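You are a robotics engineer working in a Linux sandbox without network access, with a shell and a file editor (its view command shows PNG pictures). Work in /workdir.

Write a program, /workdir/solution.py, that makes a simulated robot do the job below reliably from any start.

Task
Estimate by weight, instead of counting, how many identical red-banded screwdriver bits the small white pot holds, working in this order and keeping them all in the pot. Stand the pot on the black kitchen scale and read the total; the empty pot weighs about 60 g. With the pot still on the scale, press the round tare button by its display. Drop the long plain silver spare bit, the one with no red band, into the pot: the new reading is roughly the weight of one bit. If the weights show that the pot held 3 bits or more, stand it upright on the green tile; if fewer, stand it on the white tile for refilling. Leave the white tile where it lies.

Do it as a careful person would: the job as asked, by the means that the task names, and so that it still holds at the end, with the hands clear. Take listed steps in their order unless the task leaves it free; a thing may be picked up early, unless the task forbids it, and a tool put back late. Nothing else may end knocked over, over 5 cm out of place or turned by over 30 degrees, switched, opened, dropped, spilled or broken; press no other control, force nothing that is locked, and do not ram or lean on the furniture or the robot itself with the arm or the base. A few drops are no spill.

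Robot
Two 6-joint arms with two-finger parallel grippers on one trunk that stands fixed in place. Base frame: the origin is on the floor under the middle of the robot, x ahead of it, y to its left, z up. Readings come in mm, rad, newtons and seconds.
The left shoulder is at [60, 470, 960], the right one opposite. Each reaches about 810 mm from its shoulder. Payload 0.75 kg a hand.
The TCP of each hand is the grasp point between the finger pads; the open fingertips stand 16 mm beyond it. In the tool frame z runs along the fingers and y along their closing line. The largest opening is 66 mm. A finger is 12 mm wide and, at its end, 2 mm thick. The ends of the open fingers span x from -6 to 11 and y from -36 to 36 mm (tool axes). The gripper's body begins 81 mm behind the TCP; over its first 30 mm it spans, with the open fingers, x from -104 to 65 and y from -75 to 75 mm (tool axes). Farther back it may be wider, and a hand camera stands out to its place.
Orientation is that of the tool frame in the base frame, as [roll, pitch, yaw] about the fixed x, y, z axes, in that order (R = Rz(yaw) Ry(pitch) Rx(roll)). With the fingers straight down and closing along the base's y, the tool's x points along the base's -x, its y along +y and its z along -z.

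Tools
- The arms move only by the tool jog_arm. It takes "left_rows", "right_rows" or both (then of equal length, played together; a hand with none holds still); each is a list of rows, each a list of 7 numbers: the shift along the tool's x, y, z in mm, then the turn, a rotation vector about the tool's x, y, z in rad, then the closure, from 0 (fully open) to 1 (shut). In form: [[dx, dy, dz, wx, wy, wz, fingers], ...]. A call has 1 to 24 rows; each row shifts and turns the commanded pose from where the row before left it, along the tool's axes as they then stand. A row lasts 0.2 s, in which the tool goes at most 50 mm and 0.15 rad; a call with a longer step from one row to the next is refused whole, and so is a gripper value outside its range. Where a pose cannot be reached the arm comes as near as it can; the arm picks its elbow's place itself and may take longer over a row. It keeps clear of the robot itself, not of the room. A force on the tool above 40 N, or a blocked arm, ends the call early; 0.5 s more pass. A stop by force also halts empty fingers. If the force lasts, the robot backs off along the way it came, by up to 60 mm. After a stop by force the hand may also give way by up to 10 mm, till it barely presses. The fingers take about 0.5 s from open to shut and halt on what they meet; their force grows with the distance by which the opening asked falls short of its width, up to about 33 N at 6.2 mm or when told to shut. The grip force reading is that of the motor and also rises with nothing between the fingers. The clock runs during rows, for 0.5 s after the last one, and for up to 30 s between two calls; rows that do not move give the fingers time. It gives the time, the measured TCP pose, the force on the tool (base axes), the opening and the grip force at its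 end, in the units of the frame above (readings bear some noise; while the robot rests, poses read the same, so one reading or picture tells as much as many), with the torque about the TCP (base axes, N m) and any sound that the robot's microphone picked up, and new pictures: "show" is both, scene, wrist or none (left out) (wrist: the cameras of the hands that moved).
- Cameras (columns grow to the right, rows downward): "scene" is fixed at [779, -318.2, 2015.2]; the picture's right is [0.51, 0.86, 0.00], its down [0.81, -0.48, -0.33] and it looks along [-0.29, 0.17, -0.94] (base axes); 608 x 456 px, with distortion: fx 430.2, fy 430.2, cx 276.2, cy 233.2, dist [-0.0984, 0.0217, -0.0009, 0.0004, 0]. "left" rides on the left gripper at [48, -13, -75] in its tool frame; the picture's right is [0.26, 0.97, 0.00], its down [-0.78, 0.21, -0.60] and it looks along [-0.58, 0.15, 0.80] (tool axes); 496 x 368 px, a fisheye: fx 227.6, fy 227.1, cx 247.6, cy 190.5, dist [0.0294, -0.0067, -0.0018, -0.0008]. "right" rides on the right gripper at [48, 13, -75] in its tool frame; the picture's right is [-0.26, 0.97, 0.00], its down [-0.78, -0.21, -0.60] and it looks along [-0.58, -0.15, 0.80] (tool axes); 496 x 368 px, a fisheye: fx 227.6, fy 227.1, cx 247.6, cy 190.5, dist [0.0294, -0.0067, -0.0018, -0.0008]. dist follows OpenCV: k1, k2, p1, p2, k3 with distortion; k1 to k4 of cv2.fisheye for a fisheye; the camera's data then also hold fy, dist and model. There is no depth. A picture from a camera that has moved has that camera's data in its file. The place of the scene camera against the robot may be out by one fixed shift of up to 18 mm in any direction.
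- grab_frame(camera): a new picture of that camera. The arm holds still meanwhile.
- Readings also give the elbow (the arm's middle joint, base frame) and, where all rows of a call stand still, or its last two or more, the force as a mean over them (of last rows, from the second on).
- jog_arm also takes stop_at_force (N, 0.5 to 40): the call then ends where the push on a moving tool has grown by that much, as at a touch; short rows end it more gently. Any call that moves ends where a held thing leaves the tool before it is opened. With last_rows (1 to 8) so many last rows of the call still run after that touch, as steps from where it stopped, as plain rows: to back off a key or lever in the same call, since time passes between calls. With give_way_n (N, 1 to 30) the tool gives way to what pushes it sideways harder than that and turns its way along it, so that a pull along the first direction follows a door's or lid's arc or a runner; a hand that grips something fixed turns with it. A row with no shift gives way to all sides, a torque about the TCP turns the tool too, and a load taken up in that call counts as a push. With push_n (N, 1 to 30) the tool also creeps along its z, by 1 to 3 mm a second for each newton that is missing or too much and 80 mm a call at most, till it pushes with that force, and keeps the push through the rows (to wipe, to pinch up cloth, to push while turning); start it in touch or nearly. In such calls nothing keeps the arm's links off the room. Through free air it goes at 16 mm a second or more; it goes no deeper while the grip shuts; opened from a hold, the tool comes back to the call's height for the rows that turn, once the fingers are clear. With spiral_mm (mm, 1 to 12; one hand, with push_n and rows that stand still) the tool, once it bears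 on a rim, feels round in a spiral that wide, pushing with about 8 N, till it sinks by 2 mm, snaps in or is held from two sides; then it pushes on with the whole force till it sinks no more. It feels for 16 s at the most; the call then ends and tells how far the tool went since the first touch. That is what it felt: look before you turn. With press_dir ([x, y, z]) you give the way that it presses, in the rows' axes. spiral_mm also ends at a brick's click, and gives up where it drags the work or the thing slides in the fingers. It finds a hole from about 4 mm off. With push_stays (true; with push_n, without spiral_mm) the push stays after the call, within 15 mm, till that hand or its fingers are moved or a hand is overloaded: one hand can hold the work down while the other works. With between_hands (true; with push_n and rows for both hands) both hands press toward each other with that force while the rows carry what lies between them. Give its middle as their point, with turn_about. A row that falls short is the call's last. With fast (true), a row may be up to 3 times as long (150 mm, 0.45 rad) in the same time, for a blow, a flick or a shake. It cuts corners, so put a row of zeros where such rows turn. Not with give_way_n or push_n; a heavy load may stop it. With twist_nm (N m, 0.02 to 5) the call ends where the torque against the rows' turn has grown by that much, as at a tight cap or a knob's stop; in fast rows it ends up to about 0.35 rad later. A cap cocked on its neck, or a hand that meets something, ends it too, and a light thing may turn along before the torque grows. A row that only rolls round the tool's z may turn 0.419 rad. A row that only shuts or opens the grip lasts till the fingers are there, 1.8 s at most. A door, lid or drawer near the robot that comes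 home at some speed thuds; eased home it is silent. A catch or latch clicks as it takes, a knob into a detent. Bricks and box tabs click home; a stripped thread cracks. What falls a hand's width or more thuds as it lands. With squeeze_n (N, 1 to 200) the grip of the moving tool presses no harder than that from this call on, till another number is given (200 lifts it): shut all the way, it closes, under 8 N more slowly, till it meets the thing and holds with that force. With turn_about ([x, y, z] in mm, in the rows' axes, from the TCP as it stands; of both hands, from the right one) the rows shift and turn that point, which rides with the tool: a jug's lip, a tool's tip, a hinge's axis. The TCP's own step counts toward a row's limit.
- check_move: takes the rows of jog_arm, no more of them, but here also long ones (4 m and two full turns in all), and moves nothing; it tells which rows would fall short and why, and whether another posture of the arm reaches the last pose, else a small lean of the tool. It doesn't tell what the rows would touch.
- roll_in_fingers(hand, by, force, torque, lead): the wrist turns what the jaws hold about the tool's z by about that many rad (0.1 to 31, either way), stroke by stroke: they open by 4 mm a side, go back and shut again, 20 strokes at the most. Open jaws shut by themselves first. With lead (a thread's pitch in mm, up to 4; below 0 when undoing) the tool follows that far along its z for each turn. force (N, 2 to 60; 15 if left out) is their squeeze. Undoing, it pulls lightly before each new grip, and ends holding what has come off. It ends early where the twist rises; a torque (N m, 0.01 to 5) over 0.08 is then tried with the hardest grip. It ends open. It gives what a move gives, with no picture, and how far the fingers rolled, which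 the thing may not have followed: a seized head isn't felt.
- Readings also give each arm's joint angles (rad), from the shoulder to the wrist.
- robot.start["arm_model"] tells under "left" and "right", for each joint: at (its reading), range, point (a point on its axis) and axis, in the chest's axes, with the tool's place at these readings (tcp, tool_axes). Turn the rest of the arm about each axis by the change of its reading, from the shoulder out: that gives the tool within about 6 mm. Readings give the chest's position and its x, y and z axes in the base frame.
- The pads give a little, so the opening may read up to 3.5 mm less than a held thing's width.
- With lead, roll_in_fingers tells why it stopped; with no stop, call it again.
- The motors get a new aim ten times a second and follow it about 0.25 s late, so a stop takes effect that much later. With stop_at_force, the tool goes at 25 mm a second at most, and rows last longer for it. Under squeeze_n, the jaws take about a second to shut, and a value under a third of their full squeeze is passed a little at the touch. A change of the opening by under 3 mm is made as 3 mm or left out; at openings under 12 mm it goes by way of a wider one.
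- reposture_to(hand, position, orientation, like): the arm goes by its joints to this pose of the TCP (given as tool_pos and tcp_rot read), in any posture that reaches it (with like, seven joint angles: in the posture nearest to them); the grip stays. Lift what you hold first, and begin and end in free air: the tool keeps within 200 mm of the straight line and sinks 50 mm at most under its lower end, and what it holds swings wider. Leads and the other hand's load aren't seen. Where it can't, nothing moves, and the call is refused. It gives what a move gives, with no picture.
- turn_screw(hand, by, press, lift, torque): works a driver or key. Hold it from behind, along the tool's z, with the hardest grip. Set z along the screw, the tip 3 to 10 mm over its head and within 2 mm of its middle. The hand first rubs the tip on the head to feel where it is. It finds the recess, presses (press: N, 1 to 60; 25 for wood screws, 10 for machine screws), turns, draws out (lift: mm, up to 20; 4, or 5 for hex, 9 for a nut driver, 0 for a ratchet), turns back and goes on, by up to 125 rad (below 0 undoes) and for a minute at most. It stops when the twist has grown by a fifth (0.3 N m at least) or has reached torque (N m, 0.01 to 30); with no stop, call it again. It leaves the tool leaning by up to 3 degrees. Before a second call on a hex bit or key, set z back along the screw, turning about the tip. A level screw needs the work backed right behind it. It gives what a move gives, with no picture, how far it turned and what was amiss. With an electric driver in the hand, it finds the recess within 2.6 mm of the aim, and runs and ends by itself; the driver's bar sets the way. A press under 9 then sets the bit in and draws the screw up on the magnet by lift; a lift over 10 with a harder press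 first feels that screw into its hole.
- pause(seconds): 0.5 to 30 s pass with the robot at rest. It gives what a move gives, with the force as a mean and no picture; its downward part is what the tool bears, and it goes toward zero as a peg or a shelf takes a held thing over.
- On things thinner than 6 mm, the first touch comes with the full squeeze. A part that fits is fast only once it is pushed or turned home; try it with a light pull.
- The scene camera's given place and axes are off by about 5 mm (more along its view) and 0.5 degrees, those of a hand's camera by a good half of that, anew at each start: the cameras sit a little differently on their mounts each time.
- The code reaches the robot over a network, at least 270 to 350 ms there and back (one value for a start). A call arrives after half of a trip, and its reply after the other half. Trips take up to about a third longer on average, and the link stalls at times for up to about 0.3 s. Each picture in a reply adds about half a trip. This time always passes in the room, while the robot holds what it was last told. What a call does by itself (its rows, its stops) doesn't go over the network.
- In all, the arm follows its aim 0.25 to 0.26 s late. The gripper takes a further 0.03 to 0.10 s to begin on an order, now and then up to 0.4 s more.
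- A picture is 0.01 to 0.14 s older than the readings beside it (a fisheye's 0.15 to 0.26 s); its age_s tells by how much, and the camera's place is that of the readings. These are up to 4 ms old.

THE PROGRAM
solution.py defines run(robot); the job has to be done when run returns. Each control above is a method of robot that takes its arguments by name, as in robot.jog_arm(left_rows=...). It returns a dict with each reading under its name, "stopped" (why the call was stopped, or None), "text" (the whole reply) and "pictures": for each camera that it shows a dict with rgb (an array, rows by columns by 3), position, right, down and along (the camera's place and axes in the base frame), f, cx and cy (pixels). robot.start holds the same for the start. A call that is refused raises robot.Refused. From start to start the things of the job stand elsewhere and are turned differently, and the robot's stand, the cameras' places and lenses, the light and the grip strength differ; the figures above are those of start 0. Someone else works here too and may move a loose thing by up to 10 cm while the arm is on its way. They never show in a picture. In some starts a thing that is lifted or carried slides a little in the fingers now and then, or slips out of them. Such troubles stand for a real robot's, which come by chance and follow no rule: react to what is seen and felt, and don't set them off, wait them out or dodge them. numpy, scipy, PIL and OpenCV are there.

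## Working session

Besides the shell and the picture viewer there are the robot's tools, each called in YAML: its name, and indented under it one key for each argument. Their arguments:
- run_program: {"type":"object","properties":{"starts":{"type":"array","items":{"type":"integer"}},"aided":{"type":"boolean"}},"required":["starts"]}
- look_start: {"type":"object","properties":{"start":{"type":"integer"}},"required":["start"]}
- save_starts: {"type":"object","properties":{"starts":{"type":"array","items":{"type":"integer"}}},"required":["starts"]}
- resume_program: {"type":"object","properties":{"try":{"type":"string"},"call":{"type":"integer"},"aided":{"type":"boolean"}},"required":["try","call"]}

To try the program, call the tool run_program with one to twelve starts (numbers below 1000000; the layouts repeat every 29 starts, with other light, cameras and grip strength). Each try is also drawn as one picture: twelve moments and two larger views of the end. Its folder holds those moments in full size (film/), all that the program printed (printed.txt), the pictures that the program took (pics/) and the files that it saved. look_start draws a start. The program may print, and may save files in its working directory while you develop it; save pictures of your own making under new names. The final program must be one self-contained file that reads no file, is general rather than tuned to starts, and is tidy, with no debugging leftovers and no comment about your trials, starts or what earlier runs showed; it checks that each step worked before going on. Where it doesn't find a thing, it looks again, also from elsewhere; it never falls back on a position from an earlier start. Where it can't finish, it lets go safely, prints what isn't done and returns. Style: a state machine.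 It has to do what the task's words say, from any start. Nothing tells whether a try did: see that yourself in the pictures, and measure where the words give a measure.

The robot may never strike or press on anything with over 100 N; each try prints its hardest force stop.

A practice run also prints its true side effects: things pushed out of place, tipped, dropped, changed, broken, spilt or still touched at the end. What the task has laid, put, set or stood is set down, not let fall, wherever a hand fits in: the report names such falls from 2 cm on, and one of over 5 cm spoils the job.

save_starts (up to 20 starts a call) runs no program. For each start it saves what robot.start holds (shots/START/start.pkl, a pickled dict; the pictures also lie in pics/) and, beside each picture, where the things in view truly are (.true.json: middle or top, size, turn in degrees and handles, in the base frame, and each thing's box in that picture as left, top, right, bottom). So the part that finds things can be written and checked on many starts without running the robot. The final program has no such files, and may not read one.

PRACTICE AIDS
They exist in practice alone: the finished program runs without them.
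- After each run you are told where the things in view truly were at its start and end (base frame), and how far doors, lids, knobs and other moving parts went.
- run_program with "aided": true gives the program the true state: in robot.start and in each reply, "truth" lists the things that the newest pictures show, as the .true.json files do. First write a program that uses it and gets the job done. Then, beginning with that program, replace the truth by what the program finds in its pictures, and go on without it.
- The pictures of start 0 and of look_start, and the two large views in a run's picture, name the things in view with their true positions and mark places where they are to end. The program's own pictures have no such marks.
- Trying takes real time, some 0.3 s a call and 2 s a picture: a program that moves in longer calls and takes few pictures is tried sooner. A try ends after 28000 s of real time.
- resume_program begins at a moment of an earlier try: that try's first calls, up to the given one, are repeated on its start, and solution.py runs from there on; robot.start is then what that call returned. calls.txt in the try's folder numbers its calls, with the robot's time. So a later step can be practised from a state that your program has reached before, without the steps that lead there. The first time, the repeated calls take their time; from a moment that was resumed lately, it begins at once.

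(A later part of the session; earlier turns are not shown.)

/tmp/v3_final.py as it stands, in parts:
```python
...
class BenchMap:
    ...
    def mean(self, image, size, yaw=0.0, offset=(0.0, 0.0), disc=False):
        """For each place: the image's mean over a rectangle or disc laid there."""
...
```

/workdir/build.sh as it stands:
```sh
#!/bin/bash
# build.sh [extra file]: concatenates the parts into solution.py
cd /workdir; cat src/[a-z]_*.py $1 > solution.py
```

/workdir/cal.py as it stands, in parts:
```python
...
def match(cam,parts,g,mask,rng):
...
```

run_program:
  starts: [70103,51815,56895]
  aided: true

```text
start 70103: the program ran to its end; ended at 864 s after 530 calls; force stops 4, the hardest at 40 N; side effects: none; picture: runs/064_start70103/film.png
truly, at the start (base frame, mm): glue pot middle [680.0, -300.0, 885.0], turned -20.0 degrees; kitchen scale pan top [654.0, -98.0, 878.0], turned 180.0 degrees; kitchen scale tare button middle [599.0, 6.0, 879.0], slid to -0.0 (shut 0.0, open 2.0); long driver bit middle [560.0, -368.0, 863.0], turned -4.0 degrees; green subway tile middle [624.0, 177.0, 864.0], turned 3.0 degrees; white subway tile middle [569.0, -503.0, 864.0], turned 113.0 degrees
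truly, at the end (base frame, mm): glue pot middle [674.0, -129.0, 903.0], turned -81.0 degrees; kitchen scale pan top [654.0, -98.0, 878.0], turned -180.0 degrees; kitchen scale tare button middle [599.0, 6.0, 879.0], slid to -0.0 (shut 0.0, open 2.0); long driver bit middle [560.0, -368.0, 863.0], turned -4.0 degrees; green subway tile middle [624.0, 177.0, 864.0], turned 3.0 degrees; white subway tile middle [569.0, -503.0, 864.0], turned 113.0 degrees; patched panel middle [620.0, 480.0, 869.0], turned -90.0 degrees
truly, parts that move: kitchen scale tare button slides from 0 (shut) to 2 (open) mm: -0 at the start, -0 to -0 on the way, -0 at the end; trim bench middle drawer slides from 0 (shut) to 360 (open) mm: 0 at the start, 0 to 0 on the way, 0 at the end; trim bench right drawer slides from 0 (shut) to 360 (open) mm: 0 at the start, 0 to 0 on the way, 0 at the end
[190] STOP right stopped in row 3 (right hand): the force on the tool passed its limit at 40 N (the readings are from after the stop); the commanded pose is now the measured one el 0.56 w 5.3 [17.6, 12.4, -4.4]
[192] STOP right stopped in row 3 (right hand): the force on the tool passed its limit at 40 N (the readings are from after the stop); the commanded pose is now the measured one el 0.58 w 5.0 [13.1, 9.8, -5.8]
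[195] STOP right stopped in row 3 (right hand): the force on the tool passed its limit at 40 N (the readings are from after the stop); the commanded pose is now the measured one el 0.61 w 5.0 [25.0, 16.2, -3.2]
[564] STOP right stopped in row 5 (right hand): the held thing left the tool; the commanded pose is now the measured one el 1.27 w 0.0 [-4.7, -0.3, -6.6]
[850] STOP right stopped in row 3 (right hand): the force on the tool passed its limit at 40 N (the readings are from after the stop); the commanded pose is now the measured one el 0.51 w 5.8 [-3.8, -0.1, -10.9]

start 51815: the program ran to its end; ended at 792 s after 542 calls; force stops 1, the hardest at 40 N; side effects: none; picture: runs/064_start51815/film.png
truly, at the start (base frame, mm): glue pot middle [605.0, -217.0, 885.0], turned -177.0 degrees; kitchen scale pan top [620.0, -47.0, 878.0], turned 180.0 degrees; kitchen scale tare button middle [565.0, 57.0, 879.0], slid to -0.0 (shut 0.0, open 2.0); long driver bit middle [575.0, -331.0, 863.0], turned -115.0 degrees; green subway tile middle [658.0, 184.0, 864.0], turned 176.0 degrees; white subway tile middle [614.0, -469.0, 864.0], turned -7.0 degrees; kitchen scale middle [620.0, -29.0, 869.0], turned 180.0 degrees
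truly, at the end (base frame, mm): glue pot middle [607.0, -215.0, 885.0], turned 143.0 degrees; kitchen scale pan top [620.0, -47.0, 878.0], turned 180.0 degrees; kitchen scale tare button middle [565.0, 57.0, 879.0], slid to -0.0 (shut 0.0, open 2.0); long driver bit middle [575.0, -331.0, 863.0], turned -115.0 degrees; green subway tile middle [658.0, 184.0, 864.0], turned 176.0 degrees; white subway tile middle [614.0, -469.0, 864.0], turned -7.0 degrees; patched panel middle [620.0, 630.0, 869.0], turned -90.0 degrees
truly, parts that move: kitchen scale tare button slides from 0 (shut) to 2 (open) mm: -0 at the start, -0 to -0 on the way, -0 at the end; trim bench middle drawer slides from 0 (shut) to 360 (open) mm: 0 at the start, 0 to 0 on the way, 0 at the end; trim bench right drawer slides from 0 (shut) to 360 (open) mm: 0 at the start, 0 to 0 on the way, 0 at the end
[324] STOP right stopped in row 7 (right hand): the held thing left the tool; the commanded pose is now the measured one el 1.20 w 0.0 [22.2, 11.7, -0.4]
[523] STOP right stopped in row 3 (right hand): the force on the tool passed its limit at 40 N (the readings are from after the stop); the commanded pose is now the measured one el 1.49 w 1.9 [-0.8, -0.8, -9.6]
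[551] STOP right stopped in row 12 (right hand): the held thing left the tool; the commanded pose is now the measured one el 0.80 w 0.0 [-2.5, -0.8, -8.2]

start 56895: the program ran to its end; ended at 1085 s after 702 calls; force stops 88, the hardest at 40 N; side effects: none; picture: runs/064_start56895/film.png
truly, at the start (base frame, mm): glue pot middle [725.0, -239.0, 885.0], turned 76.0 degrees; kitchen scale pan top [620.0, -81.0, 878.0], turned 180.0 degrees; kitchen scale tare button middle [565.0, 23.0, 879.0], slid to -0.0 (shut 0.0, open 2.0); long driver bit middle [593.0, -293.0, 863.0], turned -134.0 degrees; green subway tile middle [685.0, 153.0, 864.0], turned -1.0 degrees; white subway tile middle [562.0, -403.0, 864.0], turned -178.0 degrees; kitchen scale middle [620.0, -63.0, 869.0], turned 180.0 degrees
truly, at the end (base frame, mm): glue pot middle [639.0, -72.0, 903.0], turned 156.0 degrees; kitchen scale pan top [620.0, -81.0, 878.0], turned -180.0 degrees; kitchen scale tare button middle [565.0, 23.0, 879.0], slid to -0.0 (shut 0.0, open 2.0); long driver bit middle [593.0, -293.0, 863.0], turned -134.0 degrees; green subway tile middle [685.0, 153.0, 864.0], turned -1.0 degrees; white subway tile middle [562.0, -403.0, 864.0], turned -178.0 degrees; patched panel middle [620.0, 430.0, 869.0], turned -90.0 degrees
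truly, parts that move: kitchen scale tare button slides from 0 (shut) to 2 (open) mm: -0 at the start, -0 to -0 on the way, -0 at the end; trim bench middle drawer slides from 0 (shut) to 360 (open) mm: 0 at the start, 0 to 0 on the way, 0 at the end; trim bench right drawer slides from 0 (shut) to 360 (open) mm: 0 at the start, 0 to 0 on the way, 0 at the end; trim bench left drawer slides from 0 (shut) to 360 (open) mm: 0 at the start, 0 to 0 on the way, 0 at the end
and): the force on the tool passed its limit at 40 N (the readings are from after the stop); the commanded pose is now the measured one el 0.68 w 4.6 [-3.6, -1.8, -10.0]
[970] STOP right stopped in row 3 (right hand): the force on the tool passed its limit at 40 N (the readings are from after the stop); the commanded pose is now the measured one el 0.70 w 4.6 [-9.0, -3.2, -10.3]
[972] STOP right stopped in row 5 (right hand): the force on the tool passed its limit at 40 N (the readings are from after the stop); the commanded pose is now the measured one el 0.75 w 4.6 [-8.5, -3.6, -10.5]
[1011] STOP right stopped in row 3 (right hand): the force on the tool passed its limit at 40 N (the readings are from after the stop); the commanded pose is now the measured one el 0.59 w 5.0 [-6.5, -2.3, -9.1]
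[1016] STOP right stopped in row 3 (right hand): the force on the tool passed its limit at 40 N (the readings are from after the stop); the commanded pose is now the measured one el 0.64 w 5.0 [10.0, 3.8, -7.9]
[1020] STOP right stopped in row 3 (right hand): the force on the tool passed its limit at 40 N (the readings are from after the stop); the commanded pose is now the measured one el 0.61 w 5.0 [-4.8, -1.7, -9.8]
[1029] STOP right stopped in row 3 (right hand): the force on the tool passed its limit at 40 N (the readings are from after the stop); the commanded pose is now the measured one el 0.71 w 42.1 [25.8, 9.8, -1.7]
[1031] STOP right stopped in row 3 (right hand): the force on the tool passed its limit at 40 N (the readings are from after the stop); the commanded pose is now the measured one el 0.73 w 42.1 [12.5, 4.6, -5.2]
[1053] STOP right stopped in row 11 (right hand): the force on the tool passed its limit at 40 N (the readings are from after the stop); the commanded pose is now the measured one el 0.71 w 6.2 [-6.1, -2.9, -9.2]
[1056] STOP right stopped in row 5 (right hand): the force on the tool passed its limit at 40 N (the readings are from after the stop); the commanded pose is now the measured one el 0.72 w 6.2 [-6.3, -3.1, -10.0]
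[1063] STOP right stopped in row 3 (right hand): the force on the tool passed its limit at 40 N (the readings are from after the stop); the commanded pose is now the measured one el 0.73 w 6.2 [2.9, 1.0, -8.3]
[1066] STOP right stopped in row 3 (right hand): the force on the tool passed its limit at 40 N (the readings are from after the stop); the commanded pose is now the measured one el 0.75 w 6.2 [12.7, 8.1, -5.9]
```

```bash
cd /workdir && cat > an12.py <<'EOF'
import re,sys,glob
import numpy as np
from collections import defaultdict
S=defaultdict(list)
for f in sys.argv[1:]:
    print(f)
    for l in open(f):
        m=re.match(r'\s+B d (\S+) leg (\d) tilt (\d+) tipz (\S+) (\S+) turn \[(.*?)\] w (\S+) (\S+) truetilt (\S+) t (\d+)',l)
        if m:
            d,leg,tilt,a,b=map(float,m.groups()[:5]); tn=np.array(m[6].split(),float); w0,w1=float(m[7]),float(m[8])
            S[d,leg].append((b-a,np.linalg.norm(tn),w0,w0-w1,float(m[9]) if m[9]!='None' else 0))
            if b-a>3 or np.linalg.norm(tn)>8 or w0-w1>1.8: print(l.rstrip())
        elif 'LOST' in l or 'SETBACK' in l: print(l.rstrip()[:120])
    B=[l.rstrip() for l in open(f) if 'bits' in l]; print(B[0],B[-1],sep='\n')
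for k in sorted(S):
    A=np.array(S[k]); print(k,len(A),'mean',A.mean(0).round(1),'sd',A.std(0).round(1),'max',A.max(0).round(1))
EOF
python3 an12.py runs/064_start*/cycles.txt
```

```text
runs/064_start51815/cycles.txt
  LOST d 19.0 leg 2 w 4.1 0.0
  SETBACK the right arm was stopped in row 7 (right hand): the held thing left the tool; the commanded pose is now the m
  B d 25.0 leg 2 tilt 40 tipz 25.3 25.3 turn [0. 0. 0.] w 6.7 1.9 truetilt 5 t 514
  LOST d 19.0 leg 2 w 5.5 0.0
  SETBACK the right arm was stopped in row 12 (right hand): the held thing left the tool; the commanded pose is now the 
  B d 25.0 leg 2 tilt 43 tipz 23.6 25.2 turn [-2.9 -9.8 -0.6] w 7.4 4.8 truetilt 10 t 738
  bits [(13, 1, 0), (7, -5, 60), (7, 0, 120)]
  bits [(7, -21, 60), (7, -21, 120), (7, -23, 0), (7, -24, 60)]
runs/064_start56895/cycles.txt
  B d 19.0 leg 1 tilt 46 tipz 29.1 28.9 turn [  1.6 -14.7  -1.6] w 6.4 3.2 truetilt 14 t 35
  SETBACK the pot is sliding out of the fingers
  LOST d 25.0 leg 1 w 8.3 0.0
  SETBACK the right arm was stopped in row 5 (right hand): the held thing left the tool; the commanded pose is now the m
  B d 25.0 leg 1 tilt 46 tipz 23.7 22.9 turn [  0.3 -13.4   0.9] w 8.5 5.5 truetilt 11 t 160
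  B d 25.0 leg 1 tilt 46 tipz 24.2 22.8 turn [ -0.6 -11.2   1. ] w 8.7 5.7 truetilt 9 t 281
  B d 25.0 leg 1 tilt 47 tipz 25.4 24.2 turn [ 1.  -9.3 -0.6] w 8.3 6.2 truetilt 8 t 335
  SETBACK the pot is not between the fingers
  B d 19.0 leg 1 tilt 46 tipz 29.6 29.1 turn [ -0.3 -16.8   1.1] w 6.7 3.6 truetilt 15 t 403
  SETBACK the pot is sliding out of the fingers
  B d 25.0 leg 1 tilt 50 tipz 26.3 25.3 turn [ -0.3 -12.6   0.4] w 9.2 5.9 truetilt 11 t 463
  LOST d 25.0 leg 2 w 5.9 5.9
  SETBACK the right arm was stopped in row 5 (right hand): the force on the tool passed its limit at 40 N (the readings 
  B d 25.0 leg 1 tilt 48 tipz 26.3 25.6 turn [  0.5 -10.4   1.4] w 9.1 6.2 truetilt 8 t 526
  LOST d 25.0 leg 2 w 6.2 6.0
  SETBACK the right arm was stopped in row 3 (right hand): the force on the tool passed its limit at 40 N (the readings 
  LOST d 19.0 leg 2 w 6.0 0.0
  SETBACK the right arm was stopped in row 17 (right hand): the held thing left the tool; the commanded pose is now the 
  LOST d 19.0 leg 2 w 5.7 0.0
  SETBACK the right arm was stopped in row 8 (right hand): the held thing left the tool; the commanded pose is now the m
  B d 19.0 leg 1 tilt 47 tipz 30.7 37.0 turn [ -1.8 -17.5   0.6] w 6.3 3.6 truetilt 16 t 789
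  LOST d 25.0 leg 2 w 6.9 6.9
  SETBACK the right arm was stopped in row 3 (right hand): the force on the tool passed its limit at 40 N (the readings 
  LOST d 19.0 leg 1 w 5.9 0.0
  SETBACK the right arm was stopped in row 6 (right hand): the held thing left the tool; the commanded pose is now the m
  B d 19.0 leg 1 tilt 46 tipz 28.3 26.9 turn [  1.  -10.3   1.7] w 6.7 4.8 truetilt 9 t 958
  B d 25.0 leg 1 tilt 46 tipz 23.9 22.3 turn [ -0.1 -13.    0.8] w 8.7 5.0 truetilt 11 t 1000
  bits [(13, -3, 0), (8, -3, 1), (7, -4, 60), (7, -4, 0)]
  bits [(7, -27, 0), (7, -27, 0), (7, -27, 0), (7, -27, 0), (7, -28, 60), (7, -29, 180)]
runs/064_start70103/cycles.txt
  B d 19.0 leg 1 tilt 49 tipz 32.2 30.8 turn [ 1.1 -8.6  1.6] w 7.0 5.5 truetilt 7 t 178
  B d 25.0 leg 1 tilt 52 tipz 28.3 25.8 turn [  4.1 -10.6  -1.7] w 9.8 7.0 truetilt 10 t 293
  SETBACK the pot is not between the fingers
  LOST d 25.0 leg 1 w 6.0 0.0
  SETBACK the right arm was stopped in row 5 (right hand): the held thing left the tool; the commanded pose is now the m
  B d 25.0 leg 1 tilt 47 tipz 25.8 24.6 turn [ 3.5 -8.5 -1.9] w 8.4 6.0 truetilt 8 t 694
  B d 19.0 leg 1 tilt 46 tipz 32.3 50.0 turn [-7.9 -1.   1.2] w 6.0 2.2 truetilt 6 t 729
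  SETBACK the pot is sliding out of the fingers
  bits [(13, -1, 0), (13, 0, 0), (13, -2, 0)]
  bits [(7, 0, 60), (7, 0, 0), (7, 0, 0), (7, 0, 0)]
(19.0, 1.0) 34 mean [-0.4  5.3  5.6  0.6  3.7] sd [3.4 4.  1.  1.1 4.1] max [17.7 17.6  7.   3.8 16. ]
(19.0, 2.0) 27 mean [0.4 1.2 5.2 0.2 1.9] sd [0.5 1.2 1.  0.3 0.9] max [2.2 4.1 7.  0.9 5. ]
(25.0, 1.0) 33 mean [-1.4  6.4  7.6  1.   4.5] sd [0.6 3.3 1.4 1.2 3.2] max [-0.5 13.4  9.8  3.7 11. ]
(25.0, 2.0) 30 mean [0.2 1.4 6.7 0.3 2.1] sd [0.5 2.1 1.1 1.  1.9] max [ 1.6 10.2  8.9  4.8 10. ]
```

```bash
cd /workdir && cat > solution.py <<'EOF'
def run(robot):
    for cam in ("scene",):
        r = robot.grab_frame(camera=cam)
        for t in r["truth"]:
            if "bit" in t["name"] or "pot" in t["name"]:
                print({k: v for k, v in t.items() if k != "box"})
EOF
```

```text
(no output)
```

resume_program:
  try: "051_start70103"
  call: 31
  aided: true

```text
start 70103: the program ran to its end; ended at 69 s after 1 calls; force stops 0; side effects: bit tipped; picture: runs/065_start70103/film.png
truly, at the start (base frame, mm): glue pot middle [680.0, -300.0, 885.0], turned -20.0 degrees; kitchen scale pan top [654.0, -98.0, 878.0], turned 180.0 degrees; kitchen scale tare button middle [599.0, 6.0, 879.0], slid to -0.0 (shut 0.0, open 2.0); long driver bit middle [560.0, -368.0, 863.0], turned -4.0 degrees; green subway tile middle [624.0, 177.0, 864.0], turned 3.0 degrees; white subway tile middle [569.0, -503.0, 864.0], turned 113.0 degrees
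truly, at the end (base frame, mm): glue pot middle [645.0, -105.0, 903.0], turned 3.0 degrees; kitchen scale pan top [654.0, -98.0, 878.0], turned -180.0 degrees; kitchen scale tare button middle [599.0, 6.0, 879.0], slid to -0.0 (shut 0.0, open 2.0); long driver bit middle [560.0, -368.0, 863.0], turned -4.0 degrees; green subway tile middle [624.0, 177.0, 864.0], turned 3.0 degrees; white subway tile middle [569.0, -503.0, 864.0], turned 113.0 degrees; kitchen scale middle [654.0, -80.0, 869.0], turned -180.0 degrees; driver bit middle [649.0, -106.0, 885.0], turned 13.0 degrees; driver bit middle [640.0, -116.0, 891.0], turned 26.0 degrees; driver bit middle [651.0, -120.0, 893.0], turned 43.0 degrees; driver bit middle [661.0, -119.0, 892.0], turned 48.0 degrees; trim bench middle drawer middle [681.0, -50.0, 719.0], slid to 0.0 (shut 0.0, open 360.0); maple rail middle [850.0, -80.0, 869.0], turned -90.0 degrees; blue pipe stub middle [820.0, 220.0, 905.0], turned -90.0 degrees; plastic glue scraper middle [920.0, 80.0, 867.0], turned 0.0 degrees
truly, parts that move: kitchen scale tare button slides from 0 (shut) to 2 (open) mm: -0 at the start, -0 to -0 on the way, -0 at the end; trim bench middle drawer slides from 0 (shut) to 360 (open) mm: 0 at the start, 0 to 0 on the way, 0 at the end
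{'name': 'glue pot', 'centre': [645.0, -105.0, 903.0], 'size': [80.0, 78.0, 50.0], 'yaw': 3.0, 'tilt': 0, 'foot_top_z': [878.0, 928.0]}
{'name': 'long driver bit', 'centre': [560.0, -368.0, 863.0], 'size': [50.0, 7.0, 6.0], 'yaw': -4.0, 'tilt': 1, 'foot_top_z': [859.0, 866.0]}
{'name': 'driver bit', 'centre': [649.0, -106.0, 885.0], 'size': [41.0, 7.0, 6.0], 'yaw': 13.0, 'tilt': 0, 'foot_top_z': [882.0, 888.0]}
{'name': 'driver bit', 'centre': [640.0, -116.0, 891.0], 'size': [41.0, 7.0, 6.0], 'yaw': 26.0, 'tilt': 179, 'foot_top_z': [888.0, 895.0]}
{'name': 'driver bit', 'centre': [651.0, -120.0, 893.0], 'size': [41.0, 7.0, 6.0], 'yaw': 43.0, 'tilt': 30, 'foot_top_z': [883.0, 903.0]}
{'name': 'driver bit', 'centre': [661.0, -119.0, 892.0], 'size': [41.0, 7.0, 6.0], 'yaw': 48.0, 'tilt': 80, 'foot_top_z': [883.0, 901.0]}
```

```bash
cd /workdir; for s in 51815 56895 70103; do echo $s; grep -v "^cycle" runs/064_start$s/cycles.txt | python3 -c "
import sys,re
ev=''
for l in sys.stdin:
    l=l.strip()
    if l.startswith('B d'):
        m=re.match(r'B d (\S+) leg (\d) tilt (\d+) tipz (\S+) (\S+).*w (\S+) (\S+) truetilt (\S+)',l); 
        ev+=(' d%s t%s'%(m[1][:2],m[3]) if m[2]=='1' else '')+' %+.0f/%s'%(float(m[5])-float(m[4]),m[8])
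    elif l.startswith('LOST'): ev+=' LOST' if l.endswith(' 0.0') else ' stop'
    elif l.startswith('bits'):
        B=eval(l[5:]); print(ev.ljust(60),' '.join('%d/%d/%d'%b for b in B)); ev=''
"; done
```

```text
51815
 d19 t46 -3/2 +2/3                                           13/1/0 7/-5/60 7/0/120
 d19 t47 -0/2 +0/2                                           7/-5/60 13/0/0 7/1/120
 d25 t43 -1/2 +1/2                                           13/-3/0 7/-5/60 7/-6/0 7/-1/120 7/-2/0
 d25 t40 -1/2 -0/2                                           7/-4/60 13/-2/0 7/-5/0 7/-2/120 7/0/0
 d19 t49 -1/2 +1/1                                           7/-6/60 7/-3/120 8/-2/2 7/-1/0
 d19 t47 -1/1 +0/2                                           7/-10/60 7/-10/120 7/-10/0 7/-9/0
 d25 t49 -1/2 +1/1                                           7/-11/60 7/-10/120 7/-8/0 7/-8/0
 d25 t46 -0/1 -1/1                                           7/-14/60 7/-14/120 7/-14/0
 d19 t37 -1/3 +1/2                                           7/-15/60 7/-15/120 7/-15/0 7/-15/0
 d19 t37 -0/2 LOST d25 t38 -1/0 +0/1                         7/-14/60 7/-14/120 7/-15/0 7/-14/0
 d25 t34 -1/2 -0/2                                           7/-14/60 7/-14/120 7/-15/0 7/-15/0
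 d19 t43 -2/2 +1/1                                           7/-15/60 7/-15/120 7/-15/0 7/-15/0
 d19 t43 -1/4 -0/1                                           7/-16/60 7/-16/120 7/-17/0 7/-17/0
 d25 t50 -0/4 +0/1                                           7/-14/60 7/-15/120 7/-15/9
 d25 t43 -1/3 +0/5                                           7/-12/60 7/-13/120 7/-13/0 7/-13/0
 d19 t43 -1/1 LOST d19 t40 -1/1 +0/2                         7/-13/60 7/-13/120 7/-13/0 7/-13/0
 d25 t37 -1/2 +0/1                                           7/-17/60 7/-17/120 7/-17/0 7/-17/0
 d25 t38 -1/1 +0/2                                           7/-17/60 7/-17/120 7/-17/0 7/-16/0
 d19 t46 -1/0 +1/2                                           7/-18/60 7/-18/120 7/-17/0 7/-16/0
 d19 t47 -1/1 -0/2                                           7/-19/60 7/-19/120 7/-19/0 7/-20/0
 d25 t46 -1/5 +2/10                                          7/-20/60 7/-22/120 7/-24/0 7/-31/60
 d25 t47 -2/2 +0/3                                           7/-21/60 7/-21/120 7/-23/0 7/-24/60
56895
 d19 t46 -0/14 d19 t46 -2/6 +0/2                             13/-3/0 8/-3/1 7/-4/60 7/-4/0
 LOST d25 t46 -1/11 +0/4                                     13/5/0 7/2/0 7/1/60 7/1/0
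 d19 t47 -1/1 +0/2                                           13/5/0 7/3/0 7/2/60
 d19 t47 -1/4 +0/1                                           13/6/0 7/2/0 7/2/60
 d25 t46 -1/9 +1/0                                           13/5/0 7/0/0 7/0/60 7/-1/0
 d25 t47 -1/8 -0/0                                           13/6/0 7/-1/0 7/0/60
 d19 t46 -0/15 d25 t50 -1/11 stop d25 t48 -1/8 stop d19 t49 -2/3 LOST d19 t46 -1/0 LOST d25 t46 -2/3 +0/1 7/-12/61 7/-12/60 7/-13/0 7/-13/0 7/-17/120 7/-18/120
 d25 t46 -3/6 +1/2                                           7/-15/60 7/-15/60 7/-15/0 7/-14/0 7/-13/120 7/-13/120
 d19 t45 -1/1 -0/1                                           7/-17/60 7/-18/60 7/-18/0 7/-18/0 7/-19/120 7/-19/120
 d19 t47 +6/16 +0/5                                          7/-26/0 7/-26/12 7/-26/0 7/-26/0 9/-30/60 7/-34/180
 d25 t46 -2/5 stop d25 t46 -1/5 +0/1                         7/-28/0 7/-28/0 7/-28/0 7/-28/0 7/-29/60 7/-28/180
 LOST d19 t46 -1/9 +1/2                                      7/-29/0 7/-29/0 7/-29/0 7/-29/0 7/-29/60 7/-32/180
 d25 t46 -2/11 +1/3                                          7/-25/0 7/-25/0 7/-25/0 7/-25/0 7/-25/60 7/-27/180
 d25 t46 -1/5 +1/0                                           7/-27/0 7/-27/0 7/-27/0 7/-27/0 7/-28/60 7/-29/180
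70103
 d19 t46 -1/1 +0/3                                           13/-1/0 13/0/0 13/-2/0
 d19 t46 -1/3 -0/2                                           13/-1/0 13/-8/0 13/-3/0
 d25 t43 -1/2 +0/1                                           13/-5/0 13/-12/0 13/-3/0
 d25 t43 -1/4 -0/2                                           13/-8/0 13/-13/0 13/-6/0
 d19 t49 -1/7 +1/3                                           8/-5/1 7/-4/62 7/-6/0 7/-5/0
 d19 t50 -2/2 +0/2                                           7/-2/60 7/-2/0 7/-2/0
 d25 t50 -3/5 -0/2                                           7/-2/60 7/-2/0 7/-2/0 7/-2/0
 d25 t52 -2/10 -1/2                                          7/0/60 7/0/8 7/-1/1 7/-2/0
 d19 t37 -1/1 +0/1                                           7/-1/60 7/-2/0 7/-2/0 7/-3/0 7/-3/0
 d19 t37 -2/0 +1/2                                           7/-1/60 7/-2/0 7/-3/0 7/-3/0
 d25 t37 -2/1 +1/1                                           7/-2/60 7/-2/0 7/-3/0 7/-3/0
 d25 t37 -1/1 +0/3                                           7/-3/60 7/-2/0 7/-3/0 7/-3/0
 d19 t46 -1/1 +1/1                                           7/-3/60 7/-3/4 7/-3/0
 d19 t46 -2/3 +0/1                                           7/-3/60 7/-3/8 7/-4/0 7/-3/0
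 LOST d19 t37 -1/3 +0/2                                      7/0/60 7/0/0 7/-1/0 7/0/0
 d19 t38 -0/5 +0/2                                           7/-1/60 7/-1/0 7/-1/0 7/-1/0
 d25 t46 -1/2 +0/1                                           7/-1/60 7/-1/0 7/-1/0
 d25 t47 -1/8 +0/2                                           7/3/60 7/3/0 7/3/0 7/1/0
 d19 t46 +18/6 d19 t43 -1/4 +1/2                             7/1/60 7/0/0 7/0/0 7/2/0
 d25 t43 -2/3 +0/2                                           7/-3/66 7/-3/2 7/-3/0
 d25 t46 -3/6 +1/4                                           7/0/60 7/0/0 7/0/0 7/0/0
```

```bash
cd /workdir && ./build.sh && cmp solution.py /tmp/v3.py && echo same && python3 -c "import solution" && grep -n "open(\|pickle\|truth" solution.py; awk 'length>120' solution.py | wc -l
```

```text
same
0
```

run_program:
  starts: [74167,75183,76199,77215,78231,79247,80263,81279,82295,83311,84327,85343]

```text
start 74167: the program ran to its end; ended at 266 s after 143 calls; force stops 1, the hardest at 40 N; side effects: none; picture: runs/066_start74167/film.png
truly, at the start (base frame, mm): glue pot middle [600.0, -240.0, 885.0], turned -90.0 degrees; kitchen scale pan top [620.0, -88.0, 878.0], turned 180.0 degrees; kitchen scale tare button middle [565.0, 16.0, 879.0], slid to -0.0 (shut 0.0, open 2.0); long driver bit middle [521.0, -313.0, 863.0], turned 160.0 degrees; green subway tile middle [575.0, 271.0, 864.0], turned -132.0 degrees; white subway tile middle [698.0, -397.0, 864.0], turned -106.0 degrees; kitchen scale middle [620.0, -70.0, 869.0], turned 180.0 degrees
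truly, at the end (base frame, mm): glue pot middle [577.0, 271.0, 893.0], turned -53.0 degrees; kitchen scale pan top [620.0, -88.0, 878.0], turned 180.0 degrees; kitchen scale tare button middle [565.0, 16.0, 879.0], slid to -0.0 (shut 0.0, open 2.0); long driver bit middle [580.0, 279.0, 881.0], turned 174.0 degrees; green subway tile middle [575.0, 271.0, 864.0], turned -132.0 degrees; white subway tile middle [698.0, -397.0, 864.0], turned -106.0 degrees; patched panel middle [620.0, 530.0, 869.0], turned -90.0 degrees
truly, parts that move: kitchen scale tare button slides from 0 (shut) to 2 (open) mm: -0 at the start, -0 to 2 on the way, -0 at the end; trim bench middle drawer slides from 0 (shut) to 360 (open) mm: 0 at the start, 0 to 0 on the way, 0 at the end; trim bench right drawer slides from 0 (shut) to 360 (open) mm: 0 at the start, 0 to 0 on the way, 0 at the end; trim bench left drawer slides from 0 (shut) to 360 (open) mm: 0 at the start, 0 to 0 on the way, 0 at the end
The pot with its bits weighs 126 g.
One bit weighs 11 g, so the pot held about 6 bits.
The pot stands on the green tile.
Done.

start 75183: the program ran to its end; ended at 231 s after 132 calls; force stops 0; side effects: none; picture: runs/066_start75183/film.png
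truly, at the start (base frame, mm): glue pot middle [621.0, -247.0, 885.0], turned 174.0 degrees; kitchen scale pan top [620.0, -97.0, 878.0], turned 180.0 degrees; kitchen scale tare button middle [565.0, 7.0, 879.0], slid to -0.0 (shut 0.0, open 2.0); long driver bit middle [509.0, -289.0, 863.0], turned 83.0 degrees; green subway tile middle [568.0, 145.0, 864.0], turned 95.0 degrees; white subway tile middle [619.0, -398.0, 864.0], turned 124.0 degrees; driver bit middle [624.0, -258.0, 873.0], turned 174.0 degrees; driver bit middle [625.0, -247.0, 873.0], turned 174.0 degrees; driver bit middle [627.0, -237.0, 873.0], turned 174.0 degrees; kitchen scale middle [620.0, -79.0, 869.0], turned 180.0 degrees
truly, at the end (base frame, mm): glue pot middle [568.0, 148.0, 893.0], turned -157.0 degrees; kitchen scale pan top [620.0, -97.0, 878.0], turned 180.0 degrees; kitchen scale tare button middle [565.0, 7.0, 879.0], slid to -0.0 (shut 0.0, open 2.0); long driver bit middle [562.0, 146.0, 881.0], turned 43.0 degrees; green subway tile middle [568.0, 145.0, 864.0], turned 95.0 degrees; white subway tile middle [619.0, -398.0, 864.0], turned 124.0 degrees; patched panel middle [620.0, 430.0, 869.0], turned -90.0 degrees
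truly, parts that move: kitchen scale tare button slides from 0 (shut) to 2 (open) mm: -0 at the start, -0 to 2 on the way, -0 at the end; trim bench middle drawer slides from 0 (shut) to 360 (open) mm: 0 at the start, 0 to 0 on the way, 0 at the end; trim bench right drawer slides from 0 (shut) to 360 (open) mm: 0 at the start, 0 to 0 on the way, 0 at the end; trim bench left drawer slides from 0 (shut) to 360 (open) mm: 0 at the start, 0 to 0 on the way, 0 at the end
The pot with its bits weighs 126 g.
One bit weighs 11 g, so the pot held about 6 bits.
The pot stands on the green tile.
Done.

start 76199: the program ran to its end; ended at 267 s after 138 calls; force stops 0; side effects: none; picture: runs/066_start76199/film.png
truly, at the start (base frame, mm): glue pot middle [610.0, -269.0, 885.0], turned -31.0 degrees; kitchen scale pan top [620.0, -78.0, 878.0], turned -180.0 degrees; kitchen scale tare button middle [565.0, 26.0, 879.0], slid to -0.0 (shut 0.0, open 2.0); long driver bit middle [521.0, -410.0, 863.0], turned -81.0 degrees; green subway tile middle [674.0, 300.0, 864.0], turned -49.0 degrees; white subway tile middle [678.0, -424.0, 864.0], turned 54.0 degrees; kitchen scale middle [620.0, -60.0, 869.0], turned -180.0 degrees
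truly, at the end (base frame, mm): glue pot middle [677.0, 302.0, 893.0], turned 21.0 degrees; kitchen scale pan top [620.0, -78.0, 878.0], turned 180.0 degrees; kitchen scale tare button middle [565.0, 26.0, 879.0], slid to -0.0 (shut 0.0, open 2.0); long driver bit middle [676.0, 298.0, 887.0], turned 87.0 degrees; green subway tile middle [674.0, 300.0, 864.0], turned -49.0 degrees; white subway tile middle [678.0, -424.0, 864.0], turned 54.0 degrees; patched panel middle [620.0, 530.0, 869.0], turned -90.0 degrees
truly, parts that move: kitchen scale tare button slides from 0 (shut) to 2 (open) mm: -0 at the start, -0 to 2 on the way, -0 at the end; trim bench middle drawer slides from 0 (shut) to 360 (open) mm: 0 at the start, 0 to 0 on the way, 0 at the end; trim bench right drawer slides from 0 (shut) to 360 (open) mm: 0 at the start, 0 to 0 on the way, 0 at the end; trim bench left drawer slides from 0 (shut) to 360 (open) mm: 0 at the start, 0 to 0 on the way, 0 at the end
The pot with its bits weighs 126 g.
One bit weighs 11 g, so the pot held about 6 bits.
The pot stands on the green tile.
Done.

start 77215: the program ran to its end; ended at 265 s after 141 calls; force stops 0; side effects: none; picture: runs/066_start77215/film.png
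truly, at the start (base frame, mm): glue pot middle [656.0, -268.0, 885.0], turned -52.0 degrees; kitchen scale pan top [620.0, -85.0, 878.0], turned 180.0 degrees; kitchen scale tare button middle [565.0, 19.0, 879.0], slid to -0.0 (shut 0.0, open 2.0); long driver bit middle [523.0, -419.0, 863.0], turned 137.0 degrees; green subway tile middle [608.0, 210.0, 864.0], turned 151.0 degrees; white subway tile middle [602.0, -608.0, 864.0], turned -179.0 degrees; kitchen scale middle [620.0, -67.0, 869.0], turned 180.0 degrees; driver bit middle [644.0, -271.0, 873.0], turned -52.0 degrees; driver bit middle [653.0, -265.0, 873.0], turned -52.0 degrees; driver bit middle [662.0, -258.0, 873.0], turned -52.0 degrees
truly, at the end (base frame, mm): glue pot middle [609.0, 209.0, 893.0], turned -5.0 degrees; kitchen scale pan top [620.0, -85.0, 878.0], turned 180.0 degrees; kitchen scale tare button middle [565.0, 19.0, 879.0], slid to -0.0 (shut 0.0, open 2.0); long driver bit middle [601.0, 206.0, 887.0], turned -92.0 degrees; green subway tile middle [608.0, 210.0, 864.0], turned 151.0 degrees; white subway tile middle [602.0, -608.0, 864.0], turned -179.0 degrees; patched panel middle [620.0, 430.0, 869.0], turned -90.0 degrees
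truly, parts that move: kitchen scale tare button slides from 0 (shut) to 2 (open) mm: -0 at the start, -0 to 2 on the way, -0 at the end; trim bench middle drawer slides from 0 (shut) to 360 (open) mm: 0 at the start, 0 to 0 on the way, 0 at the end; trim bench right drawer slides from 0 (shut) to 360 (open) mm: 0 at the start, 0 to 0 on the way, 0 at the end; trim bench left drawer slides from 0 (shut) to 360 (open) mm: 0 at the start, 0 to 0 on the way, 0 at the end
The pot with its bits weighs 126 g.
One bit weighs 11 g, so the pot held about 6 bits.
The pot stands on the green tile.
Done.

start 78231: the program ran to its end; ended at 304 s after 160 calls; force stops 0; side effects: none; picture: runs/066_start78231/film.png
truly, at the start (base frame, mm): glue pot middle [695.0, -235.0, 885.0], turned 65.0 degrees; kitchen scale pan top [620.0, -67.0, 878.0], turned -180.0 degrees; kitchen scale tare button middle [565.0, 37.0, 879.0], slid to -0.0 (shut 0.0, open 2.0); long driver bit middle [507.0, -321.0, 863.0], turned -78.0 degrees; green subway tile middle [629.0, 195.0, 864.0], turned 120.0 degrees; white subway tile middle [657.0, -491.0, 864.0], turned 95.0 degrees; kitchen scale middle [620.0, -49.0, 869.0], turned -180.0 degrees
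truly, at the end (base frame, mm): glue pot middle [629.0, 195.0, 893.0], turned 104.0 degrees; kitchen scale pan top [620.0, -67.0, 878.0], turned 180.0 degrees; kitchen scale tare button middle [565.0, 37.0, 879.0], slid to -0.0 (shut 0.0, open 2.0); long driver bit middle [623.0, 193.0, 881.0], turned -137.0 degrees; green subway tile middle [629.0, 195.0, 864.0], turned 120.0 degrees; white subway tile middle [657.0, -491.0, 864.0], turned 95.0 degrees; patched panel middle [620.0, 430.0, 869.0], turned -90.0 degrees
truly, parts that move: kitchen scale tare button slides from 0 (shut) to 2 (open) mm: -0 at the start, -0 to 2 on the way, -0 at the end; trim bench middle drawer slides from 0 (shut) to 360 (open) mm: 0 at the start, 0 to 0 on the way, 0 at the end; trim bench left drawer slides from 0 (shut) to 360 (open) mm: 0 at the start, 0 to 0 on the way, 0 at the end; trim bench right drawer slides from 0 (shut) to 360 (open) mm: 0 at the start, 0 to 0 on the way, 0 at the end
The pot with its bits weighs 126 g.
Setback while trying to drop the spare bit into the pot: the right arm was stopped in row 10 (right hand): the held thing left the tool; the commanded pose is now the measured one.
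One bit weighs 11 g, so the pot held about 6 bits.
The pot stands on the green tile.
Done.

start 79247: the program ran to its end; ended at 216 s after 111 calls; force stops 0; side effects: none; picture: runs/066_start79247/film.png
truly, at the start (base frame, mm): glue pot middle [580.0, -207.0, 885.0], turned 149.0 degrees; kitchen scale pan top [620.0, -48.0, 878.0], turned -180.0 degrees; kitchen scale tare button middle [565.0, 56.0, 879.0], slid to -0.0 (shut 0.0, open 2.0); long driver bit middle [556.0, -362.0, 863.0], turned 151.0 degrees; green subway tile middle [665.0, 163.0, 864.0], turned -16.0 degrees; white subway tile middle [607.0, -559.0, 864.0], turned 148.0 degrees; driver bit middle [578.0, -219.0, 873.0], turned 149.0 degrees; driver bit middle [584.0, -209.0, 873.0], turned 149.0 degrees; driver bit middle [590.0, -200.0, 873.0], turned 149.0 degrees; kitchen scale middle [620.0, -30.0, 869.0], turned -180.0 degrees
truly, at the end (base frame, mm): glue pot middle [665.0, 163.0, 893.0], turned -177.0 degrees; kitchen scale pan top [620.0, -48.0, 878.0], turned 180.0 degrees; kitchen scale tare button middle [565.0, 56.0, 879.0], slid to -0.0 (shut 0.0, open 2.0); long driver bit middle [661.0, 170.0, 887.0], turned -90.0 degrees; green subway tile middle [665.0, 163.0, 864.0], turned -16.0 degrees; white subway tile middle [607.0, -559.0, 864.0], turned 148.0 degrees; patched panel middle [620.0, 480.0, 869.0], turned -90.0 degrees
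truly, parts that move: kitchen scale tare button slides from 0 (shut) to 2 (open) mm: -0 at the start, -0 to 2 on the way, -0 at the end; trim bench middle drawer slides from 0 (shut) to 360 (open) mm: 0 at the start, 0 to 0 on the way, 0 at the end; trim bench right drawer slides from 0 (shut) to 360 (open) mm: 0 at the start, 0 to 0 on the way, 0 at the end; trim bench left drawer slides from 0 (shut) to 360 (open) mm: 0 at the start, 0 to 0 on the way, 0 at the end
The pot with its bits weighs 126 g.
One bit weighs 11 g, so the pot held about 6 bits.
The pot stands on the green tile.
Done.

start 80263: the program ran to its end; ended at 284 s after 151 calls; force stops 0; side effects: none; picture: runs/066_start80263/film.png
truly, at the start (base frame, mm): glue pot middle [635.0, -289.0, 885.0], turned -147.0 degrees; kitchen scale pan top [620.0, -80.0, 878.0], turned 180.0 degrees; kitchen scale tare button middle [565.0, 24.0, 879.0], slid to -0.0 (shut 0.0, open 2.0); long driver bit middle [536.0, -330.0, 863.0], turned 69.0 degrees; green subway tile middle [539.0, 170.0, 864.0], turned -84.0 degrees; white subway tile middle [627.0, -443.0, 864.0], turned -157.0 degrees; driver bit middle [633.0, -277.0, 873.0], turned -147.0 degrees; driver bit middle [639.0, -287.0, 873.0], turned -147.0 degrees; driver bit middle [645.0, -296.0, 873.0], turned -147.0 degrees; kitchen scale middle [620.0, -62.0, 869.0], turned 180.0 degrees
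truly, at the end (base frame, mm): glue pot middle [543.0, 171.0, 893.0], turned -124.0 degrees; kitchen scale pan top [620.0, -80.0, 878.0], turned 180.0 degrees; kitchen scale tare button middle [565.0, 24.0, 879.0], slid to -0.0 (shut 0.0, open 2.0); long driver bit middle [538.0, 185.0, 878.0], turned 23.0 degrees; green subway tile middle [539.0, 170.0, 864.0], turned -84.0 degrees; white subway tile middle [627.0, -443.0, 864.0], turned -157.0 degrees; patched panel middle [620.0, 430.0, 869.0], turned -90.0 degrees
truly, parts that move: kitchen scale tare button slides from 0 (shut) to 2 (open) mm: -0 at the start, -0 to 2 on the way, -0 at the end; trim bench middle drawer slides from 0 (shut) to 360 (open) mm: 0 at the start, 0 to 0 on the way, 0 at the end; trim bench right drawer slides from 0 (shut) to 360 (open) mm: 0 at the start, 0 to 0 on the way, 0 at the end; trim bench left drawer slides from 0 (shut) to 360 (open) mm: 0 at the start, 0 to 0 on the way, 0 at the end
The pot with its bits weighs 126 g.
Setback while trying to drop the spare bit into the pot: the bit is not where it was expected.
One bit weighs 11 g, so the pot held about 6 bits.
The pot stands on the green tile.
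Done.

start 81279: the program ran to its end; ended at 257 s after 139 calls; force stops 0; side effects: none; picture: runs/066_start81279/film.png
truly, at the start (base frame, mm): glue pot middle [605.0, -217.0, 885.0], turned -177.0 degrees; kitchen scale pan top [620.0, -47.0, 878.0], turned 180.0 degrees; kitchen scale tare button middle [565.0, 57.0, 879.0], slid to -0.0 (shut 0.0, open 2.0); long driver bit middle [575.0, -331.0, 863.0], turned -115.0 degrees; green subway tile middle [658.0, 184.0, 864.0], turned 176.0 degrees; white subway tile middle [614.0, -469.0, 864.0], turned -7.0 degrees; kitchen scale middle [620.0, -29.0, 869.0], turned 180.0 degrees
truly, at the end (base frame, mm): glue pot middle [661.0, 183.0, 893.0], turned -144.0 degrees; kitchen scale pan top [620.0, -47.0, 878.0], turned 180.0 degrees; kitchen scale tare button middle [565.0, 57.0, 879.0], slid to -0.0 (shut 0.0, open 2.0); long driver bit middle [656.0, 188.0, 875.0], turned -145.0 degrees; green subway tile middle [658.0, 184.0, 864.0], turned 176.0 degrees; white subway tile middle [614.0, -469.0, 864.0], turned -7.0 degrees; patched panel middle [620.0, 630.0, 869.0], turned -90.0 degrees
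truly, parts that move: kitchen scale tare button slides from 0 (shut) to 2 (open) mm: -0 at the start, -0 to 2 on the way, -0 at the end; trim bench middle drawer slides from 0 (shut) to 360 (open) mm: 0 at the start, 0 to 0 on the way, 0 at the end; trim bench right drawer slides from 0 (shut) to 360 (open) mm: 0 at the start, 0 to 0 on the way, 0 at the end; trim bench left drawer slides from 0 (shut) to 360 (open) mm: 0 at the start, 0 to 0 on the way, 0 at the end
The pot with its bits weighs 126 g.
One bit weighs 11 g, so the pot held about 6 bits.
The pot stands on the green tile.
Done.

start 82295: the program ran to its end; ended at 206 s after 124 calls; force stops 0; side effects: none; picture: runs/066_start82295/film.png
truly, at the start (base frame, mm): glue pot middle [617.0, -355.0, 885.0], turned 36.0 degrees; kitchen scale pan top [620.0, -138.0, 878.0], turned 180.0 degrees; kitchen scale tare button middle [565.0, -34.0, 879.0], slid to -0.0 (shut 0.0, open 2.0); long driver bit middle [516.0, -395.0, 863.0], turned -102.0 degrees; green subway tile middle [657.0, 188.0, 864.0], turned -178.0 degrees; white subway tile middle [654.0, -510.0, 864.0], turned 119.0 degrees; kitchen scale middle [620.0, -120.0, 869.0], turned 180.0 degrees
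truly, at the end (base frame, mm): glue pot middle [659.0, 187.0, 893.0], turned 68.0 degrees; kitchen scale pan top [620.0, -138.0, 878.0], turned 180.0 degrees; kitchen scale tare button middle [565.0, -34.0, 879.0], slid to -0.0 (shut 0.0, open 2.0); long driver bit middle [649.0, 194.0, 875.0], turned -113.0 degrees; green subway tile middle [657.0, 188.0, 864.0], turned -178.0 degrees; white subway tile middle [654.0, -510.0, 864.0], turned 119.0 degrees; patched panel middle [620.0, 530.0, 869.0], turned -90.0 degrees
truly, parts that move: kitchen scale tare button slides from 0 (shut) to 2 (open) mm: -0 at the start, -0 to 2 on the way, -0 at the end; trim bench middle drawer slides from 0 (shut) to 360 (open) mm: 0 at the start, 0 to 0 on the way, 0 at the end; trim bench right drawer slides from 0 (shut) to 360 (open) mm: 0 at the start, 0 to 0 on the way, 0 at the end; trim bench left drawer slides from 0 (shut) to 360 (open) mm: 0 at the start, 0 to 0 on the way, 0 at the end
The pot with its bits weighs 126 g.
One bit weighs 11 g, so the pot held about 6 bits.
The pot stands on the green tile.
Done.

start 83311: the program ran to its end; ended at 219 s after 125 calls; force stops 0; side effects: none; picture: runs/066_start83311/film.png
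truly, at the start (base frame, mm): glue pot middle [653.0, -329.0, 885.0], turned -17.0 degrees; kitchen scale pan top [620.0, -160.0, 878.0], turned -180.0 degrees; kitchen scale tare button middle [565.0, -56.0, 879.0], slid to -0.0 (shut 0.0, open 2.0); long driver bit middle [568.0, -426.0, 863.0], turned 23.0 degrees; green subway tile middle [589.0, 204.0, 864.0], turned -52.0 degrees; white subway tile middle [723.0, -604.0, 864.0], turned -89.0 degrees; kitchen scale middle [620.0, -142.0, 869.0], turned -180.0 degrees
truly, at the end (base frame, mm): glue pot middle [589.0, 202.0, 893.0], turned 24.0 degrees; kitchen scale pan top [620.0, -160.0, 878.0], turned 180.0 degrees; kitchen scale tare button middle [565.0, -56.0, 879.0], slid to -0.0 (shut 0.0, open 2.0); long driver bit middle [592.0, 205.0, 887.0], turned 60.0 degrees; green subway tile middle [589.0, 204.0, 864.0], turned -52.0 degrees; white subway tile middle [723.0, -604.0, 864.0], turned -89.0 degrees; patched panel middle [620.0, 480.0, 869.0], turned -90.0 degrees
truly, parts that move: kitchen scale tare button slides from 0 (shut) to 2 (open) mm: -0 at the start, -0 to 2 on the way, -0 at the end; trim bench middle drawer slides from 0 (shut) to 360 (open) mm: 0 at the start, 0 to 0 on the way, 0 at the end; trim bench right drawer slides from 0 (shut) to 360 (open) mm: 0 at the start, 0 to 0 on the way, 0 at the end; trim bench left drawer slides from 0 (shut) to 360 (open) mm: 0 at the start, 0 to 0 on the way, 0 at the end
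The pot with its bits weighs 126 g.
One bit weighs 11 g, so the pot held about 6 bits.
The pot stands on the green tile.
Done.

start 84327: the program ran to its end; ended at 230 s after 131 calls; force stops 0; side effects: none; picture: runs/066_start84327/film.png
truly, at the start (base frame, mm): glue pot middle [619.0, -381.0, 885.0], turned -90.0 degrees; kitchen scale pan top [620.0, -204.0, 878.0], turned 180.0 degrees; long driver bit middle [538.0, -460.0, 863.0], turned -123.0 degrees; green subway tile middle [611.0, 193.0, 864.0], turned -169.0 degrees; white subway tile middle [670.0, -530.0, 864.0], turned -33.0 degrees; patched panel middle [620.0, 480.0, 869.0], turned -90.0 degrees; driver bit middle [608.0, -377.0, 873.0], turned -90.0 degrees; driver bit middle [619.0, -377.0, 873.0], turned -90.0 degrees; driver bit middle [630.0, -377.0, 873.0], turned -90.0 degrees; kitchen scale middle [620.0, -186.0, 869.0], turned 180.0 degrees
truly, at the end (base frame, mm): glue pot middle [614.0, 190.0, 893.0], turned -36.0 degrees; kitchen scale pan top [620.0, -204.0, 878.0], turned 180.0 degrees; long driver bit middle [606.0, 188.0, 887.0], turned -157.0 degrees; green subway tile middle [611.0, 193.0, 864.0], turned -169.0 degrees; white subway tile middle [670.0, -530.0, 864.0], turned -33.0 degrees; patched panel middle [620.0, 480.0, 869.0], turned -90.0 degrees
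truly, parts that move: trim bench middle drawer slides from 0 (shut) to 360 (open) mm: 0 at the start, 0 to 0 on the way, 0 at the end; trim bench right drawer slides from 0 (shut) to 360 (open) mm: 0 at the start, 0 to 0 on the way, 0 at the end; kitchen scale tare button slides from 0 (shut) to 2 (open) mm: -0 at the start, -0 to 2 on the way, -0 at the end; trim bench left drawer slides from 0 (shut) to 360 (open) mm: 0 at the start, 0 to 0 on the way, 0 at the end
The pot with its bits weighs 126 g.
One bit weighs 11 g, so the pot held about 6 bits.
The pot stands on the green tile.
Done.

start 85343: the program ran to its end; ended at 289 s after 156 calls; force stops 0; side effects: none; picture: runs/066_start85343/film.png
truly, at the start (base frame, mm): glue pot middle [658.0, -293.0, 885.0], turned -123.0 degrees; kitchen scale pan top [620.0, -74.0, 878.0], turned -180.0 degrees; kitchen scale tare button middle [565.0, 30.0, 879.0], slid to -0.0 (shut 0.0, open 2.0); long driver bit middle [540.0, -340.0, 863.0], turned -78.0 degrees; green subway tile middle [602.0, 209.0, 864.0], turned -174.0 degrees; white subway tile middle [611.0, -599.0, 864.0], turned -111.0 degrees; kitchen scale middle [620.0, -56.0, 869.0], turned -180.0 degrees
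truly, at the end (base frame, mm): glue pot middle [605.0, 208.0, 893.0], turned -74.0 degrees; kitchen scale pan top [620.0, -74.0, 878.0], turned 180.0 degrees; kitchen scale tare button middle [565.0, 30.0, 879.0], slid to -0.0 (shut 0.0, open 2.0); long driver bit middle [599.0, 199.0, 881.0], turned 170.0 degrees; green subway tile middle [602.0, 209.0, 864.0], turned -174.0 degrees; white subway tile middle [611.0, -599.0, 864.0], turned -111.0 degrees; patched panel middle [620.0, 430.0, 869.0], turned -90.0 degrees
truly, parts that move: kitchen scale tare button slides from 0 (shut) to 2 (open) mm: -0 at the start, -0 to 2 on the way, -0 at the end; trim bench middle drawer slides from 0 (shut) to 360 (open) mm: 0 at the start, 0 to 0 on the way, 0 at the end; trim bench right drawer slides from 0 (shut) to 360 (open) mm: 0 at the start, 0 to 0 on the way, 0 at the end; trim bench left drawer slides from 0 (shut) to 360 (open) mm: 0 at the start, 0 to 0 on the way, 0 at the end
Setback while trying to stand the pot on the scale: the pot is sliding out of the fingers.
The pot with its bits weighs 126 g.
One bit weighs 11 g, so the pot held about 6 bits.
The pot stands on the green tile.
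Done.
```

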